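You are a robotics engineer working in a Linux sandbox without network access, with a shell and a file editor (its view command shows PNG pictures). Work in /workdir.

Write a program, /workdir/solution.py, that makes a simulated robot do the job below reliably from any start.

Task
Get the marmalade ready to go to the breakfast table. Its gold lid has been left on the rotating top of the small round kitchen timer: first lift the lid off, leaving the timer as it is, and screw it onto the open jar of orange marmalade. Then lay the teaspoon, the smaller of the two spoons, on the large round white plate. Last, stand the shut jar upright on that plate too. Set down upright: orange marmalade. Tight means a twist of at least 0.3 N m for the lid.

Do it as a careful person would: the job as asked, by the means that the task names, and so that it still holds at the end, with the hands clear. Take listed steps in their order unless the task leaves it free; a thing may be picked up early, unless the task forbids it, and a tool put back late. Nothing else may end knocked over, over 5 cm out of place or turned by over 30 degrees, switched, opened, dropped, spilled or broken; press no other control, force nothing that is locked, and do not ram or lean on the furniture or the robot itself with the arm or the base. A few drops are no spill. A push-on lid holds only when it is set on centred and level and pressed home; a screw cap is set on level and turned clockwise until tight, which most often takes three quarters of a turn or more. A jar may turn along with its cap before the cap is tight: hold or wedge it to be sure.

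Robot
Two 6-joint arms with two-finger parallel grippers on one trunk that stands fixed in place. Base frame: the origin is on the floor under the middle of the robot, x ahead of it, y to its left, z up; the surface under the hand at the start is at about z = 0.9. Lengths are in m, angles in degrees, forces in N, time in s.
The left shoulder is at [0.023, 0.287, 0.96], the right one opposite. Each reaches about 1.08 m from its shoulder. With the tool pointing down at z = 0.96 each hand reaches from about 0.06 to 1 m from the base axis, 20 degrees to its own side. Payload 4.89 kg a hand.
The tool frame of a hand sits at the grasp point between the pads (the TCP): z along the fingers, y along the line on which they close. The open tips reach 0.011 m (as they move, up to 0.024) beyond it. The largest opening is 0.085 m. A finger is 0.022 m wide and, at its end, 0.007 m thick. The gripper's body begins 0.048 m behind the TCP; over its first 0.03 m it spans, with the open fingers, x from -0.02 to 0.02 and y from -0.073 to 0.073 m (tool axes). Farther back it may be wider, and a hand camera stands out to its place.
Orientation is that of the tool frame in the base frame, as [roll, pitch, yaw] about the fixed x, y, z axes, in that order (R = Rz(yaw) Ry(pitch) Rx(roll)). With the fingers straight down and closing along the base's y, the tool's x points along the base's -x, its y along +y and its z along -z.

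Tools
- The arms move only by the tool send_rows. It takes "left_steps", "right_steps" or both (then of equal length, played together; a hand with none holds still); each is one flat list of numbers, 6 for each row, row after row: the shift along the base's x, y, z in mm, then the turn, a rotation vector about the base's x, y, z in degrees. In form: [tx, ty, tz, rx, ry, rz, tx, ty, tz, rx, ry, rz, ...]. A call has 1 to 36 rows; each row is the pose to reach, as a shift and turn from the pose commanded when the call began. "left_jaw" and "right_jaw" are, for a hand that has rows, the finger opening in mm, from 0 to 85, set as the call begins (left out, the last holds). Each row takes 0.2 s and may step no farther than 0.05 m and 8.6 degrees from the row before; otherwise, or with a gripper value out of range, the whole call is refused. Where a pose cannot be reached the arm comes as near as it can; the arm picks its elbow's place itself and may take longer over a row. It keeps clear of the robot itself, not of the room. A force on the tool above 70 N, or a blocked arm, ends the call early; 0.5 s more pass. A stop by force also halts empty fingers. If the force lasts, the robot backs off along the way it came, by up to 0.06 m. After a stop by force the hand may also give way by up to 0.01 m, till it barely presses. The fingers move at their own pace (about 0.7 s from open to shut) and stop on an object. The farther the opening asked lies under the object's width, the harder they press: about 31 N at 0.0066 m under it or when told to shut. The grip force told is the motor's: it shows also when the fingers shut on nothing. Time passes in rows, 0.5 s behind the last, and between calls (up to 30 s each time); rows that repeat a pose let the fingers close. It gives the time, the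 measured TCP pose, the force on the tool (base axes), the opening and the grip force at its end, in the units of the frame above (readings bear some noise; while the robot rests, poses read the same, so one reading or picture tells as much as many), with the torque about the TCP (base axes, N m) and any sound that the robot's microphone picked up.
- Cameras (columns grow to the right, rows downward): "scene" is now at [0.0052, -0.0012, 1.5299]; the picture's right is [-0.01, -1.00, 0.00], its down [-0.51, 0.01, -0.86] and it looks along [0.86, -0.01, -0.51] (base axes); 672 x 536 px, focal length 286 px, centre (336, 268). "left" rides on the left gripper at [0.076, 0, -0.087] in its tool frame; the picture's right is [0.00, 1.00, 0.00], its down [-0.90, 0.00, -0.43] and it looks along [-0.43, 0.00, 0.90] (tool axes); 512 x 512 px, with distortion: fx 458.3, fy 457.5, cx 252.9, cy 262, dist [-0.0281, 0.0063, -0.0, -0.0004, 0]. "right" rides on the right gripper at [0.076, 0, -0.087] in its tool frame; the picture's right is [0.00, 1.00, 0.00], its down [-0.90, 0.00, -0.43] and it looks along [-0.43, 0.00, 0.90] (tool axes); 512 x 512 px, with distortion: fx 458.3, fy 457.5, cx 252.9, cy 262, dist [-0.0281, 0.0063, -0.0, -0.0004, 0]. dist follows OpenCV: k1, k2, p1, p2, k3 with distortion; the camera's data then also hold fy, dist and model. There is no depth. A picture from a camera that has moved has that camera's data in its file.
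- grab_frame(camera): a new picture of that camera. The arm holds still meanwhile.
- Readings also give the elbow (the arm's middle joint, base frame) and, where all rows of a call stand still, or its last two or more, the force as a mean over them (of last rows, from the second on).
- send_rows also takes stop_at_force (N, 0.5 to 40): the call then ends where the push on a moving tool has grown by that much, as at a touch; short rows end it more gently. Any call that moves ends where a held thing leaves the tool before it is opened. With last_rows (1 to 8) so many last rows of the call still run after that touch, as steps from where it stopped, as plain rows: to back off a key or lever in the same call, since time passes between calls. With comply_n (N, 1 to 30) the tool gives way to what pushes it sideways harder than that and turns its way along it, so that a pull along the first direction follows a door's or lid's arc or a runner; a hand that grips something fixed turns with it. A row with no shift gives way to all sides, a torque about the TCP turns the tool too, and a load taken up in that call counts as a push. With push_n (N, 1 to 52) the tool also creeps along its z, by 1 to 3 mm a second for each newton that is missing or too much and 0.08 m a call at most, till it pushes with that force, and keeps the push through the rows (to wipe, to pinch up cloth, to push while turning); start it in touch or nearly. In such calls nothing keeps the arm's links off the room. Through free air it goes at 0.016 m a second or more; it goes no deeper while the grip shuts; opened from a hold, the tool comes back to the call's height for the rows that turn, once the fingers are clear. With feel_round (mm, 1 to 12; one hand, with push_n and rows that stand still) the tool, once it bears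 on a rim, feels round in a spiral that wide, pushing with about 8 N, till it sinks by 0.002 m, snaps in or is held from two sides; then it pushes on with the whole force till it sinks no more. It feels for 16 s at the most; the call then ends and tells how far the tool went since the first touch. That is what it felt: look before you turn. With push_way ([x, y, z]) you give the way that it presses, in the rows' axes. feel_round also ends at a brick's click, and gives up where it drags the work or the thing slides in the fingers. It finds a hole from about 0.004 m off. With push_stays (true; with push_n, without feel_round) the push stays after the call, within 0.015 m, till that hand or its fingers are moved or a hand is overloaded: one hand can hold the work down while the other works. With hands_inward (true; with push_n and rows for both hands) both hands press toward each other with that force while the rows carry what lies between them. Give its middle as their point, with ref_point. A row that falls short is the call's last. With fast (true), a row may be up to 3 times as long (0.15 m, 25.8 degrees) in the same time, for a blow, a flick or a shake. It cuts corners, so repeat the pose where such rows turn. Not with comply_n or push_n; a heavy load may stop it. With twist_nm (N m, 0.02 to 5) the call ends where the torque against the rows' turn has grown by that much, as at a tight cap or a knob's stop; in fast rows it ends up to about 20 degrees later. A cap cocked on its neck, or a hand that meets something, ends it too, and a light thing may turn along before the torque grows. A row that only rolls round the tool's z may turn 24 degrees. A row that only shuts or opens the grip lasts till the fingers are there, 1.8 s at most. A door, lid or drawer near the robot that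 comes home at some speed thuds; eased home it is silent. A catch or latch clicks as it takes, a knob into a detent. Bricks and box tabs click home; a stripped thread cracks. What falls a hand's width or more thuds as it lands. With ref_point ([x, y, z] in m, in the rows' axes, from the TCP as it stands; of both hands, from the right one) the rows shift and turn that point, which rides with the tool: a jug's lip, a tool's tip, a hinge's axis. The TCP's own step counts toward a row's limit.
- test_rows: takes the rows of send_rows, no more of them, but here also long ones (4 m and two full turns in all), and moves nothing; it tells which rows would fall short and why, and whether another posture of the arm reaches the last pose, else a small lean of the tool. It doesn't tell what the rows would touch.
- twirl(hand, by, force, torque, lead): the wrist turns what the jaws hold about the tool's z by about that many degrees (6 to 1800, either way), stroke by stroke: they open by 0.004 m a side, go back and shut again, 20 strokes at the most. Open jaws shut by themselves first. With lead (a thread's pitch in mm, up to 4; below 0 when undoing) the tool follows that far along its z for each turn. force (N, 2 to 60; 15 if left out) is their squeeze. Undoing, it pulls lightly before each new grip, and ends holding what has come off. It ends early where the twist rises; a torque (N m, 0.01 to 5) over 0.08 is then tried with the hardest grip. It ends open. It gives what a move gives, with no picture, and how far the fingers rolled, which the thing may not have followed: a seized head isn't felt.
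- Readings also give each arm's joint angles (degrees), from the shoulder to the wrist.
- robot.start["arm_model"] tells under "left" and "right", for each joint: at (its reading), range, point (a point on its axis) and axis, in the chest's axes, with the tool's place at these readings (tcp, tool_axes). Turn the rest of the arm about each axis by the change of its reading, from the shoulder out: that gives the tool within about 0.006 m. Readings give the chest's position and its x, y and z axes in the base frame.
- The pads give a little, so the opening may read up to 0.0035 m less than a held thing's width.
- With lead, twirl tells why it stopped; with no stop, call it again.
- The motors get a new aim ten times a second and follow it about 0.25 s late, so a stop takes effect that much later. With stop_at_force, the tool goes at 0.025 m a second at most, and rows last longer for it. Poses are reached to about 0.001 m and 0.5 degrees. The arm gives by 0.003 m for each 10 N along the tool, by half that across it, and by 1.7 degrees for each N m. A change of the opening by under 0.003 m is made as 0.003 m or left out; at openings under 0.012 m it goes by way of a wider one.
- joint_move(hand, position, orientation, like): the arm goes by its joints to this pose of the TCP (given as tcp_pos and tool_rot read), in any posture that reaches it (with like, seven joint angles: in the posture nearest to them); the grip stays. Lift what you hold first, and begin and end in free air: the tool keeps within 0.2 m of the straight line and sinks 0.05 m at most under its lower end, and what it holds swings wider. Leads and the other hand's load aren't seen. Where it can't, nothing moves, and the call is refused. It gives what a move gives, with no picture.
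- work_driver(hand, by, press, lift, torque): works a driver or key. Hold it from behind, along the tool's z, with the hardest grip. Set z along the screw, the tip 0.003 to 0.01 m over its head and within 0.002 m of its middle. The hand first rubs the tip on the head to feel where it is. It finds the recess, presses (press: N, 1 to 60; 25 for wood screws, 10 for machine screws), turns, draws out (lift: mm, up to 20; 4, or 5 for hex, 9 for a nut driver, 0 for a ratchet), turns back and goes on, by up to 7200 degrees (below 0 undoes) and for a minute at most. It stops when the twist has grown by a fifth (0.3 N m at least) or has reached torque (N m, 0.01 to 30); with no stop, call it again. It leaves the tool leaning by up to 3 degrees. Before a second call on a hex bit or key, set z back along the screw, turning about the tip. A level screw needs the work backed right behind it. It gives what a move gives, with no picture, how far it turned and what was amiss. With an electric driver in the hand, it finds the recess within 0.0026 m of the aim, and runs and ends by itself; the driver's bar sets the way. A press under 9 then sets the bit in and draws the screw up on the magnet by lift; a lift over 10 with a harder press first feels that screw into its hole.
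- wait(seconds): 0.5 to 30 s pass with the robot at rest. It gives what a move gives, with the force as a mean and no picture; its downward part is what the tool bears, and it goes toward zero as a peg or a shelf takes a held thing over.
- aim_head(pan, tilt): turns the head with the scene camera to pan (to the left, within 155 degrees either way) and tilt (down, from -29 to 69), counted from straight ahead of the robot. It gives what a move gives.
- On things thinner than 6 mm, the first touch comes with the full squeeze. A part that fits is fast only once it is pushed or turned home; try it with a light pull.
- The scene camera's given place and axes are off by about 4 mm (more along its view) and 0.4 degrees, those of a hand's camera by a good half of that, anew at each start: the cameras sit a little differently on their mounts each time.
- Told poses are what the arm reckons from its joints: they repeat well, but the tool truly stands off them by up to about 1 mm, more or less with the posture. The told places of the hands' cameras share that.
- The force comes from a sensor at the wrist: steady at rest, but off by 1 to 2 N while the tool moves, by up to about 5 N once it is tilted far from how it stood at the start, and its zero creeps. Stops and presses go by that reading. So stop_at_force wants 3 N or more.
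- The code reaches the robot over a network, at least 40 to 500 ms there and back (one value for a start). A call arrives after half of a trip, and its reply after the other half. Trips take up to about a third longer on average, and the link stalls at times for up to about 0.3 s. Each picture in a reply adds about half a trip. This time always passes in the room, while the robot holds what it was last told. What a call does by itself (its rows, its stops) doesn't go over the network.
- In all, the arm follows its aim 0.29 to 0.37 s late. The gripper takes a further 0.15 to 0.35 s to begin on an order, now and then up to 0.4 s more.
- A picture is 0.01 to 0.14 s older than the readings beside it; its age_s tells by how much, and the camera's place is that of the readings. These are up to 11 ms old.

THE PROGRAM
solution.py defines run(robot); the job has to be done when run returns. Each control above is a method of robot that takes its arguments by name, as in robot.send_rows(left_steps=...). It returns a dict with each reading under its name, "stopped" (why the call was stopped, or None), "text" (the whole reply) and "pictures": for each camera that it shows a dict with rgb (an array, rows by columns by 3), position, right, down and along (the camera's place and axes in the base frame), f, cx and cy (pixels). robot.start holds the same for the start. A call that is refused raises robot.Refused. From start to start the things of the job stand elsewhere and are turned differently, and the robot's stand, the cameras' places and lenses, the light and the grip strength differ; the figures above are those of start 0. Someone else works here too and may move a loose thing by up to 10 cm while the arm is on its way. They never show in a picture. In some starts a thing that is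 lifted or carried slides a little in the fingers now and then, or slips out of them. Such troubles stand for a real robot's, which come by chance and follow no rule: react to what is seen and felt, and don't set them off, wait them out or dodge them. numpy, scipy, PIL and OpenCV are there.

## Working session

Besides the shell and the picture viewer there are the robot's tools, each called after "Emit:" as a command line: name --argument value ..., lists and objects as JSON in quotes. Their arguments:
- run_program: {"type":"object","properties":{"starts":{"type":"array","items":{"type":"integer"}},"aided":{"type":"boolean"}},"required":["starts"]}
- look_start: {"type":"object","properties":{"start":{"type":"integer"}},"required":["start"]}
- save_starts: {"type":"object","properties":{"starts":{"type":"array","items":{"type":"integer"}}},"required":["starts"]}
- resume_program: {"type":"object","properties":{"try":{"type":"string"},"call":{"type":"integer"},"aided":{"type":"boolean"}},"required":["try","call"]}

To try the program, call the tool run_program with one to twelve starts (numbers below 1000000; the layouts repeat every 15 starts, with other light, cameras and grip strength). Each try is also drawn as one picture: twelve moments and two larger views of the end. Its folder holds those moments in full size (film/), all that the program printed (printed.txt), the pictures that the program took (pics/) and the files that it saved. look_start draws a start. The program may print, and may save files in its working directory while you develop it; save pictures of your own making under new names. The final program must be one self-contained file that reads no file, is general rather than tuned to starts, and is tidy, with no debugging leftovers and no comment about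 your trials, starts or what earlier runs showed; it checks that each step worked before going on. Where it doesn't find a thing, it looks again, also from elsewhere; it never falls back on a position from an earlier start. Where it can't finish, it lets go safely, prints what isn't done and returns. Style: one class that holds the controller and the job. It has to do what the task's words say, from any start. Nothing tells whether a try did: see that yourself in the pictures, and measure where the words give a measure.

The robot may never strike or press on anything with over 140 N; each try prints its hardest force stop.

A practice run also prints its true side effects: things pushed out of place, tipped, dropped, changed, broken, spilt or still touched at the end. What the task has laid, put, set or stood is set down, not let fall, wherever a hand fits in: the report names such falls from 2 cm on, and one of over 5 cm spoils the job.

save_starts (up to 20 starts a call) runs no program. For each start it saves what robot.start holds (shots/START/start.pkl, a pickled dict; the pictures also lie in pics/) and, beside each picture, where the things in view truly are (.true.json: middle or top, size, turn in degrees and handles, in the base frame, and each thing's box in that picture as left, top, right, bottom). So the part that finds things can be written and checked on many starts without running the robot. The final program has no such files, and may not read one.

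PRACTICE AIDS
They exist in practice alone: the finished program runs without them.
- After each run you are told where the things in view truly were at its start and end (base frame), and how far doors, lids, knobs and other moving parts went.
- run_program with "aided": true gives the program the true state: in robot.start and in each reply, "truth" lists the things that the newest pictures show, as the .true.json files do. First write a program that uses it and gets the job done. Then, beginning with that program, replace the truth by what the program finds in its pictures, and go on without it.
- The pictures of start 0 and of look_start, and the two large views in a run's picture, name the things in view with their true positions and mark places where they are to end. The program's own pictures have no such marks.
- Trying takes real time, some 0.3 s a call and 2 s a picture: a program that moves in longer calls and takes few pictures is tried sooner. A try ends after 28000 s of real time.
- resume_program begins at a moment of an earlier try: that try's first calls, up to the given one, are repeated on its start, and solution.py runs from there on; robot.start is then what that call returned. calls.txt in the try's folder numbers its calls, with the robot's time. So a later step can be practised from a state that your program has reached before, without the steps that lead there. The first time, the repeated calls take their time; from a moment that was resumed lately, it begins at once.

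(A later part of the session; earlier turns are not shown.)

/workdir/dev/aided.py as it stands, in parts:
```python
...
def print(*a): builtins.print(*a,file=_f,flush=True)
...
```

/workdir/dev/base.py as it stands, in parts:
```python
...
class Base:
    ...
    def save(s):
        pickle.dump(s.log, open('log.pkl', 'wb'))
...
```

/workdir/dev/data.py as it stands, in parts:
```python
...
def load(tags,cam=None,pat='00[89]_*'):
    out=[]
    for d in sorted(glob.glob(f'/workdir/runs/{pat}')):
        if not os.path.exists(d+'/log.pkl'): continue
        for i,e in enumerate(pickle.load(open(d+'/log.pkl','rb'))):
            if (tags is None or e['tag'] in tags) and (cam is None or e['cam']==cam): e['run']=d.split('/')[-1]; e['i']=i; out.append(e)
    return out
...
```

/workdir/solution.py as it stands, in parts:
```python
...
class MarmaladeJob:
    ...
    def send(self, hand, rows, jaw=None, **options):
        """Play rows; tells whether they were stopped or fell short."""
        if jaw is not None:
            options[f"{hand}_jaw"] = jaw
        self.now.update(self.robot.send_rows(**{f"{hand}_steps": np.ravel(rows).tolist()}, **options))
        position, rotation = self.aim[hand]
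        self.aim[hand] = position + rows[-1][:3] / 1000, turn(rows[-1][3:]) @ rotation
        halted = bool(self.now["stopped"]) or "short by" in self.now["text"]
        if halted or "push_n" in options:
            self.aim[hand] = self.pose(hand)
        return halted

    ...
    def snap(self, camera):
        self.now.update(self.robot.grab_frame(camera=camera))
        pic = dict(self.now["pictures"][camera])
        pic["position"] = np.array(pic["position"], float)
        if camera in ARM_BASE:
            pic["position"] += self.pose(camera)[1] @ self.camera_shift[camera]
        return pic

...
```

```bash
cd /workdir && cp solution.py dev/job_v12.py; ls runs/053_start6012/pics | grep png | sed -E 's/^[0-9]+_//; s/\.png//' | cut -c1 | tr -d '\n'; echo; python - <<'E'
from PIL import Image, ImageDraw
import glob,os
fs=sorted(glob.glob('runs/053_start6012/pics/*_right.png'))[1:]
print(len(fs))
W=7;S=260
im=Image.new('RGB',(W*S,S*((len(fs)+W-1)//W)))
for i,f in enumerate(fs):
    t=Image.open(f).convert('RGB').resize((S,S)); ImageDraw.Draw(t).text((4,4),os.path.basename(f),fill=(255,255,0))
    im.paste(t,((i%W)*S,(i//W)*S))
im.save('/tmp/m6012.png')
E
sed -n 88,250p runs/053_start6012/calls.txt | sed 's/send_rows/S/; s/grab_frame/G/; s/ s / /' | tr '\n' ';'
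```

```text
lrsslllllllllsllllllllsrssrrrsrsrrrrsrsrrrsrsrrrsrsrrrsrsrrrsrsrrrsrsrrrsrsrrrsrsrrr
41
88 166.7 G;89 177.2 S;90 177.3 G;91 185.3 S;92 185.3 G;93 187.8 S;94 193.9 S;95 196.4 S;96 197.6 S;97 197.7 G;98 200.3 S;99 202.0 S;100 206.4 S;101 206.5 G;102 211.7 S;103 211.7 G;104 211.9 G;105 214.2 S;106 214.3 G;107 217.6 S;108 217.7 G;109 226.0 S;110 226.1 G;111 229.2 S;112 233.6 S;113 233.7 G;114 235.2 S;115 236.7 S;116 239.0 S;117 240.3 S;118 244.4 S;119 244.4 G;120 249.6 S;121 249.7 G;122 249.8 G;123 252.8 S;124 252.8 G;125 261.5 S;126 261.6 G;127 265.0 S;128 269.3 S;129 269.3 G;130 271.2 S;131 272.5 S;132 274.6 S;133 275.9 S;134 280.1 S;135 280.2 G;136 285.4 S;137 285.5 G;138 285.6 G;139 288.4 S;140 288.5 G;141 296.9 S;142 297.0 G;143 300.4 S;144 305.5 S;145 305.6 G;146 307.8 S;147 309.5 S;148 311.8 S;149 313.1 S;150 317.1 S;151 317.2 G;152 322.4 S;153 322.4 G;154 322.6 G;155 325.6 S;156 325.7 G;157 334.7 S;158 334.8 G;159 338.2 S;160 342.7 S;161 342.8 G;162 344.7 S;163 346.1 S;164 348.4 S;165 349.7 S;166 353.8 S;167 353.9 G;168 359.0 S;169 359.1 G;170 359.3 G;171 362.3 S;172 362.3 G;173 370.9 S;174 371.0 G;175 374.4 S;176 378.8 S;177 378.9 G;178 380.5 S;179 381.8 S;180 384.1 S;181 385.3 S;182 389.6 S;183 389.7 G;184 394.9 S;185 394.9 G;186 395.1 G;187 397.9 S;188 397.9 G;189 406.4 S;190 406.5 G;191 409.9 S;192 415.3 S;193 415.4 G;194 417.0 S;195 418.3 S;196 420.4 S;197 421.9 S;198 425.9 S;199 426.0 G;200 431.2 S;201 431.3 G;202 431.4 G;203 434.4 S;204 434.5 G;205 443.6 S;206 443.6 G;207 447.0 S;208 451.6 S;209 451.6 G;210 453.5 S;211 454.8 S;212 456.9 S;213 458.2 S;214 462.2 S;215 462.3 G;216 467.5 S;217 467.6 G;218 467.7 G;219 470.7 S;220 470.8 G;221 479.4 S;222 479.5 G;223 482.3 S;224 486.6 S;225 486.7 G;226 488.4 S;227 489.9 S;228 492.2 S;229 493.4 S;230 497.7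 S;231 497.8 G;232 503.1 S;233 503.1 G;234 503.3 G;235 506.1 S;236 506.1 G;237 514.5 S;238 514.6 G;239 518.1 S;240 524.0 S;241 524.1 G;242 525.9 S;243 527.5 S;244 529.8 S;245 531.3 S;246 535.4 S;
```

View /tmp/m6012.png

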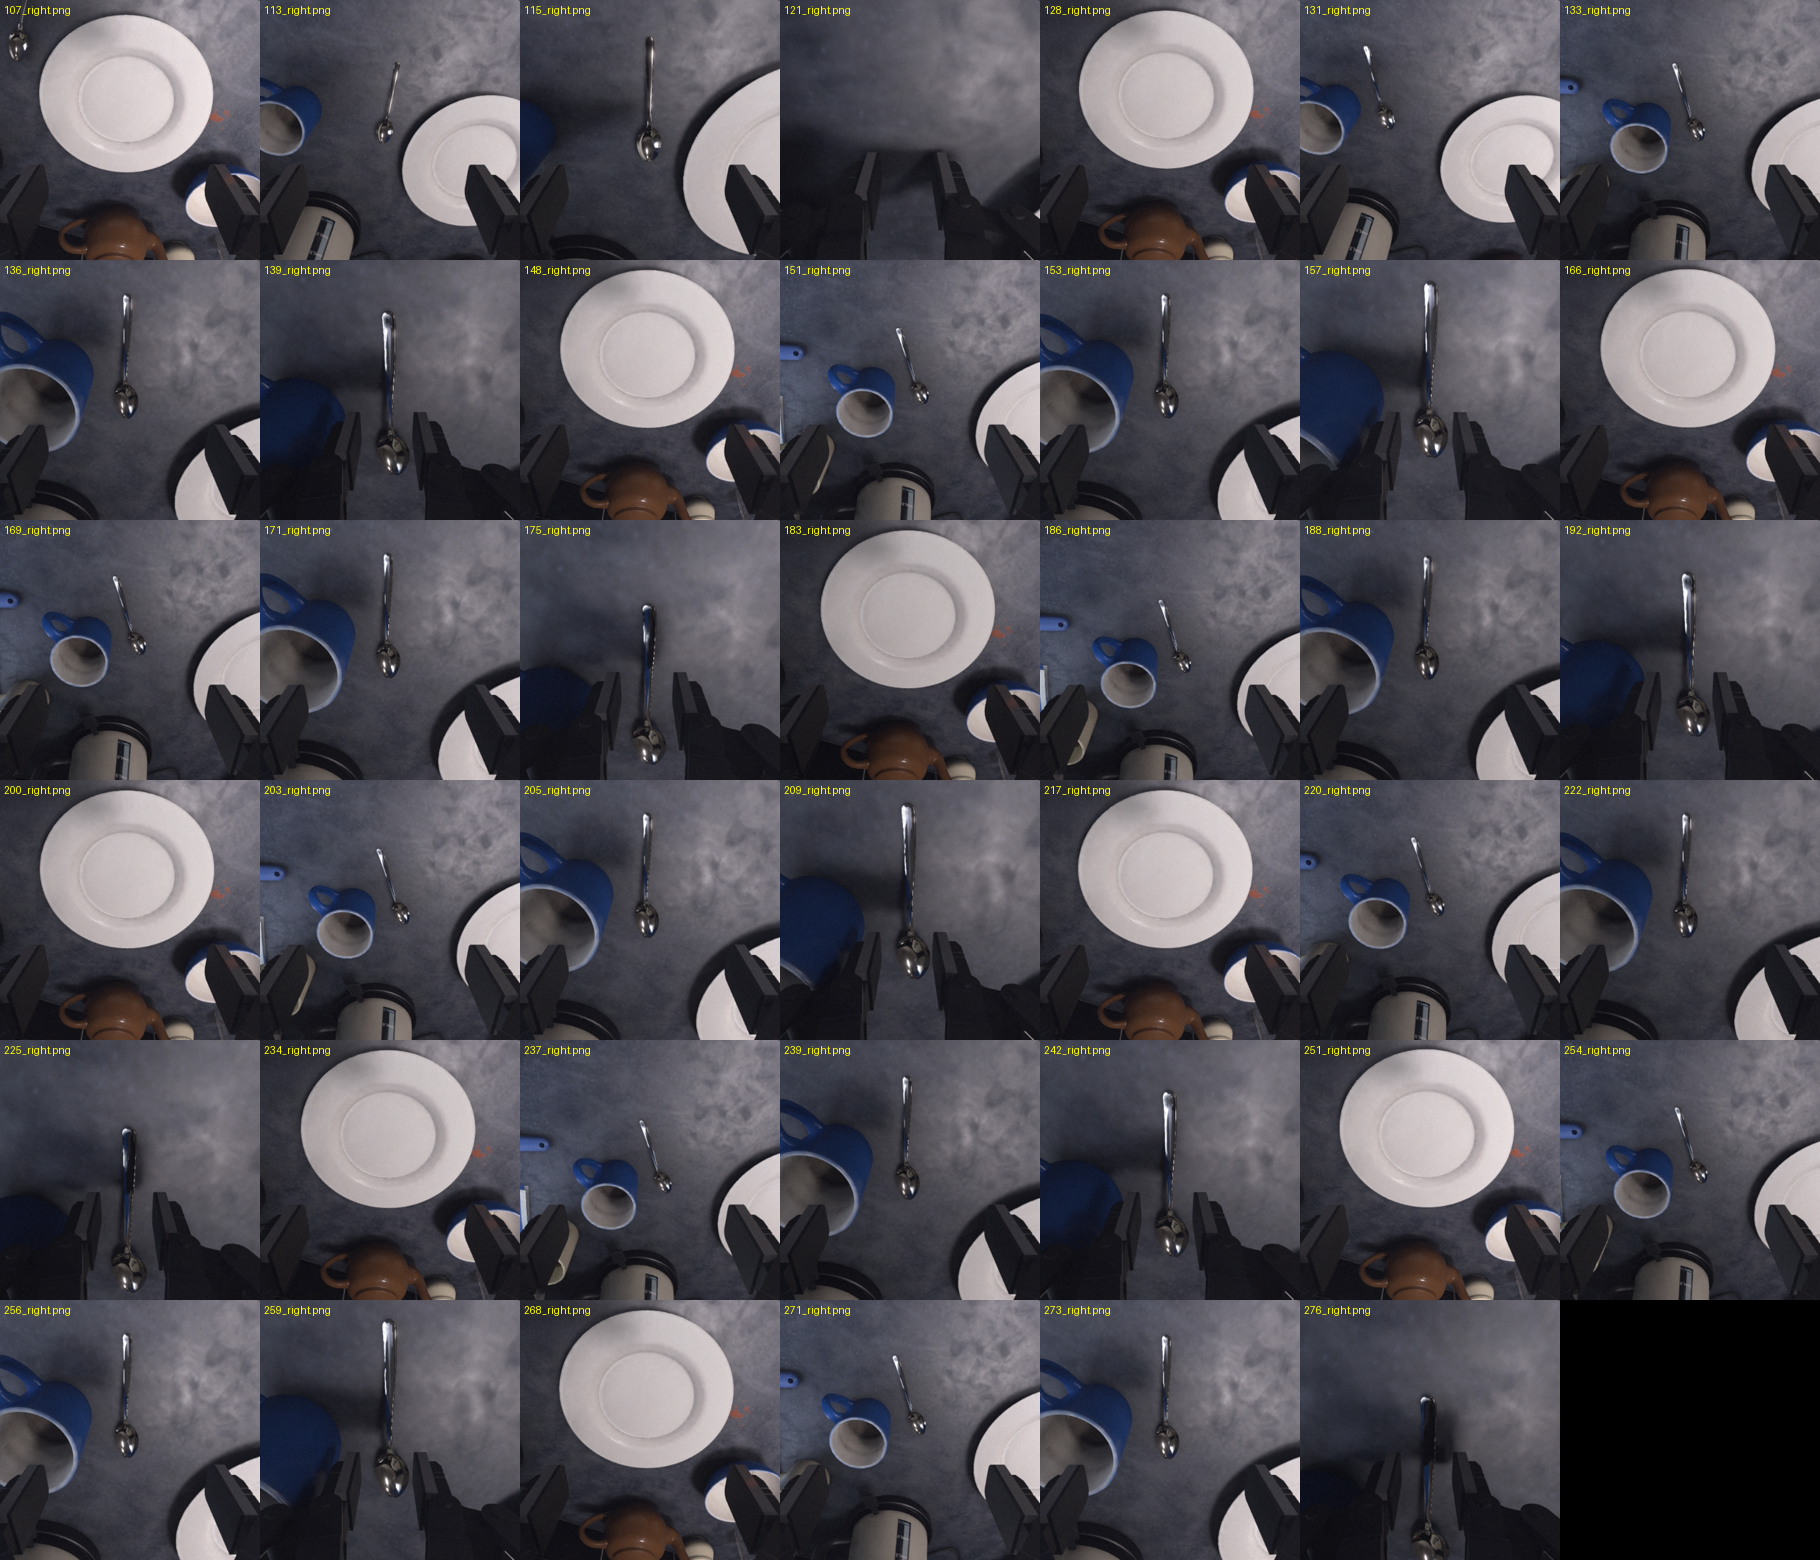

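```bash
cd /workdir; cat dev/build.sh; ls dev; cat dev/x13.py; cat dev/harness.py 2>/dev/null | head -120; for n in 136 139 157 175 192 225 276; do python -c "
import json;d=json.load(open('runs/053_start6012/pics/${n}_right.json'));print($n,d['position'])"; done
```

```text
#!/bin/bash
cd /workdir
if [ "$1" = final ]; then cp job.py solution.py; else cat job.py dev/harness.py $2 > solution.py; fi
python3 -c "import ast;ast.parse(open('solution.py').read())"
aided.py
base.py
brief.sh
build.sh
data.py
e1.py
e2.py
e3.py
e4.py
e5.py
e6.py
e_all.py
e_fj.py
e_fj2.py
e_gap.py
e_it.py
e_j.py
e_over.py
e_pl.py
e_plan.py
e_prof.py
e_rim.py
e_rim10.py
e_rim11.py
e_rim12.py
e_rim13.py
e_rim14.py
e_rim15.py
e_rim16.py
e_rim2.py
e_rim3.py
e_rim4.py
e_rim5.py
e_rim6.py
e_rim7.py
e_rim8.py
e_rim9.py
e_sl.py
e_sp3.py
e_sp4.py
e_sp5.py
fitjar.py
harness.py
job_a.py
job_b.py
job_c.py
job_rim.py
job_v10.py
job_v11.py
job_v12.py
job_v2.py
job_v3.py
job_v4.py
job_v5.py
job_v6.py
job_v7.py
job_v8.py
job_v9.py
m_sl.py
mont.py
right.py
rim.png
rim_t.py
showlog.py
sp.py
sp.sh
sum.sh
t1.py
t10.py
t2.py
t3.py
t4.py
t5.py
t6.py
t7.py
t8.py
t9.py
vis.py
x1.py
x10.py
x11.py
x12.py
x13.py
x2.py
x3.py
x4.py
x5.py
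x6.py
x7.py
x8.py
x9.py
_drops = [1]
_car = MarmaladeJob.carry
def _car2(self, hand, way, pose_over=None):
    if hand == 'right' and len(way) == 2 and _drops[0] > 0 and apart(way[0], self.plate) > 0.165:
        _drops[0] -= 1
        if not _car(self, hand, way[:1], pose_over): return False
        r = np.random.default_rng().uniform(0.045, 0.075)
        t = np.linspace(0, 1, 400); pts = way[0] + t[:, None] * (way[1] - way[0])
        k = np.argmin(abs(np.linalg.norm(pts - self.plate, axis=1) - r))
        if self.creep(hand, *pose_over(pts[k]), force=6): return False
        self.send(hand, [np.zeros(6)] * 3, 13)
        self.send(hand, [np.zeros(6)], 0)
        _p('DROP', round(r, 3))
        return False
    return _car(self, hand, way, pose_over)
MarmaladeJob.carry = _car2
def _main(robot):
    j = MarmaladeJob(robot); j.now.update(robot.aim_head(pan=0, tilt=42))
    j.timer = j.find_lid()[:2]
    j.search("left", "jar", spot_mouth, lambda pic: find_discs(pic, orangeness(pic), JAR_RADIUS, COUNTER + 0.06))
    def aside(point): raise RuntimeError('ASIDE wanted')
    j.move_jar_aside = aside
    try: j.lay_spoon(); print('laid')
    except RuntimeError as e: print(e)
_ms = match_spoon
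def match_spoon(*a):
    v = _ms(*a)
    if sys._getframe(1).f_code.co_name == 'pick_spoon': _p('CLOSE', round(v[0][0], 2))
    return v


# ======== dev harness ========
import pickle, sys, time, traceback, functools
_T = open('trace.txt', 'w')
def _p(*a): print(*a, file=_T, flush=True)
def _fmt(v):
    if isinstance(v, np.ndarray): return str(np.round(v, 4).tolist())
    if isinstance(v, dict): return 'pic'
    if isinstance(v, (tuple, list)): return '(' + ','.join(_fmt(x) for x in v) + ')'
    if isinstance(v, float): return f'{v:.4f}'
    return 'fn' if callable(v) else str(v)
_truth, _log, _depth = {}, [], [0]
class _Proxy:
    def __init__(s, r): s.r = r; s.start = r.start; s.Refused = r.Refused; s.note(r.start); s.n = 0; s.now = dict(r.start)
    def note(s, r):
        for x in r.get('truth') or []:
            if x['name'] in ('mug', 'dial') or 'drawer' in x['name'] or 'door' in x['name']: continue
            o = _truth.get(x['name'])
            if o and np.linalg.norm(np.subtract(o['centre'], x['centre'])) > 0.002 and x['name'] != 'dial': _p('      truth', x['name'], x['centre'], 'yaw', x.get('yaw'), 'tilt', x.get('tilt'))
            elif not o and x['name'] in ('orange marmalade jar', 'teaspoon', 'dinner plate', 'lid', 'spoon', 'fork'): _p('      truth0', x['name'], x['centre'], x.get('yaw'))
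            _truth[x['name']] = x
    def __getattr__(s, name):
        def call(**kw):
            r = getattr(s.r, name)(**kw); s.n += 1; s.note(r); s.now.update(r)
            if name == 'send_rows':
                h = 'left' if 'left_steps' in kw else 'right'
                ex = {k: v for k, v in kw.items() if not k.endswith('steps')}
                if r['stopped'] or 'short' in r['text'] or 'feel_round' in ex or ('push_n' in ex and r[h+'_moment'][2] > 0.15) or (ex and len(kw[h+'_steps']) == 6 and 'push_n' not in ex):
                    _p(f'    #{s.n} t{r["time"]} {h} {ex} tcp', r[h+'_tcp_pos'], 'w', r[h+'_grip_width'], 'F', r[h+'_contact_force'], 'Mz', r[h+'_moment'][2], 'STOP ' + r['stopped'].replace('the force on the tool changed by as much as was asked', 'TOUCH').split(';')[0] if r['stopped'] else '', [l for l in r['text'].split('\n') if 'short' in l or 'feel' in l or 'sound' in l.lower() or 'felt' in l] or '')
                elif 'sound' in r['text'].lower() or 'microphone' in r['text'].lower(): _p(f'    #{s.n}', [l for l in r['text'].split('\n') if 'sound' in l.lower() or 'microphone' in l.lower()])
            if name == 'grab_frame':
                tag = '<'.join(f.name for f in traceback.extract_stack()[::-1] if f.name not in ('call', 'snap', 'inner', 'persist', 'run', '<lambda>', 'places', '<listcomp>'))
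                tag = '<'.join(tag.split('<')[:3])
                _log.append(dict(tag=tag, shift=_jobs[0].camera_shift['left'].copy(), n=s.n, cam=kw['camera'], pic=r['pictures'][kw['camera']], truth=dict(_truth), now={k: v for k, v in s.now.items() if k not in ('pictures', 'truth', 'arm_model', 'text')}))
            return r
        return call
def _wrap(owner, name, setter):
    f = owner[name] if isinstance(owner, dict) else getattr(owner, name)
    def inner(*a, **k):
        v = f(*a, **k); _p(f'#{_px[0].n} pic{len(_log)-1} {name}', '->', _fmt(v)); return v
    setter(name, inner)
_px = [None]
for _n in ('spot_mouth', 'spot_lid', 'fit_jar', 'spot_plate', 'spot_spoon', 'find_spoons', 'jar_slid'): _wrap(globals(), _n, globals().__setitem__)
for _n in ('pinpoint', 'still_there', 'hold_jar', 'set_lid_on', 'tighten_lid', 'spoon_step', 'pick_spoon', 'jar_step', 'pick_jar', 'find_jar', 'jar_spot', 'move_jar_aside', 'plate_moved', 'bring_jar_back', 'set_on_plate', 'carry_jar', 'lift_jar', 'nudge_plate'):
    _wrap(MarmaladeJob, _n, lambda n, f: setattr(MarmaladeJob, n, f))
_fa = fit_arcs
def fit_arcs(*a, **k):
    v = _fa(*a, **k); print(f'{v[1]:.2f}', end=' ', file=_T); return v
_jobs = []
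_init = MarmaladeJob.__init__
def _i2(self, r): _init(self, r); _jobs.append(self)
MarmaladeJob.__init__ = _i2
def _main(robot): MarmaladeJob(robot).run()
def run(robot):
    _px[0] = _Proxy(robot)
    try: _main(_px[0])
    finally: pickle.dump(_log, open('log.pkl', 'wb'))
136 [0.7318, -0.2891, 1.1467]
139 [0.7252, -0.2927, 1.0621]
157 [0.7422, -0.2852, 1.0647]
175 [0.709, -0.3034, 1.0446]
192 [0.725, -0.2923, 1.0615]
225 [0.7098, -0.3037, 1.0382]
276 [0.7081, -0.3025, 1.0238]
```

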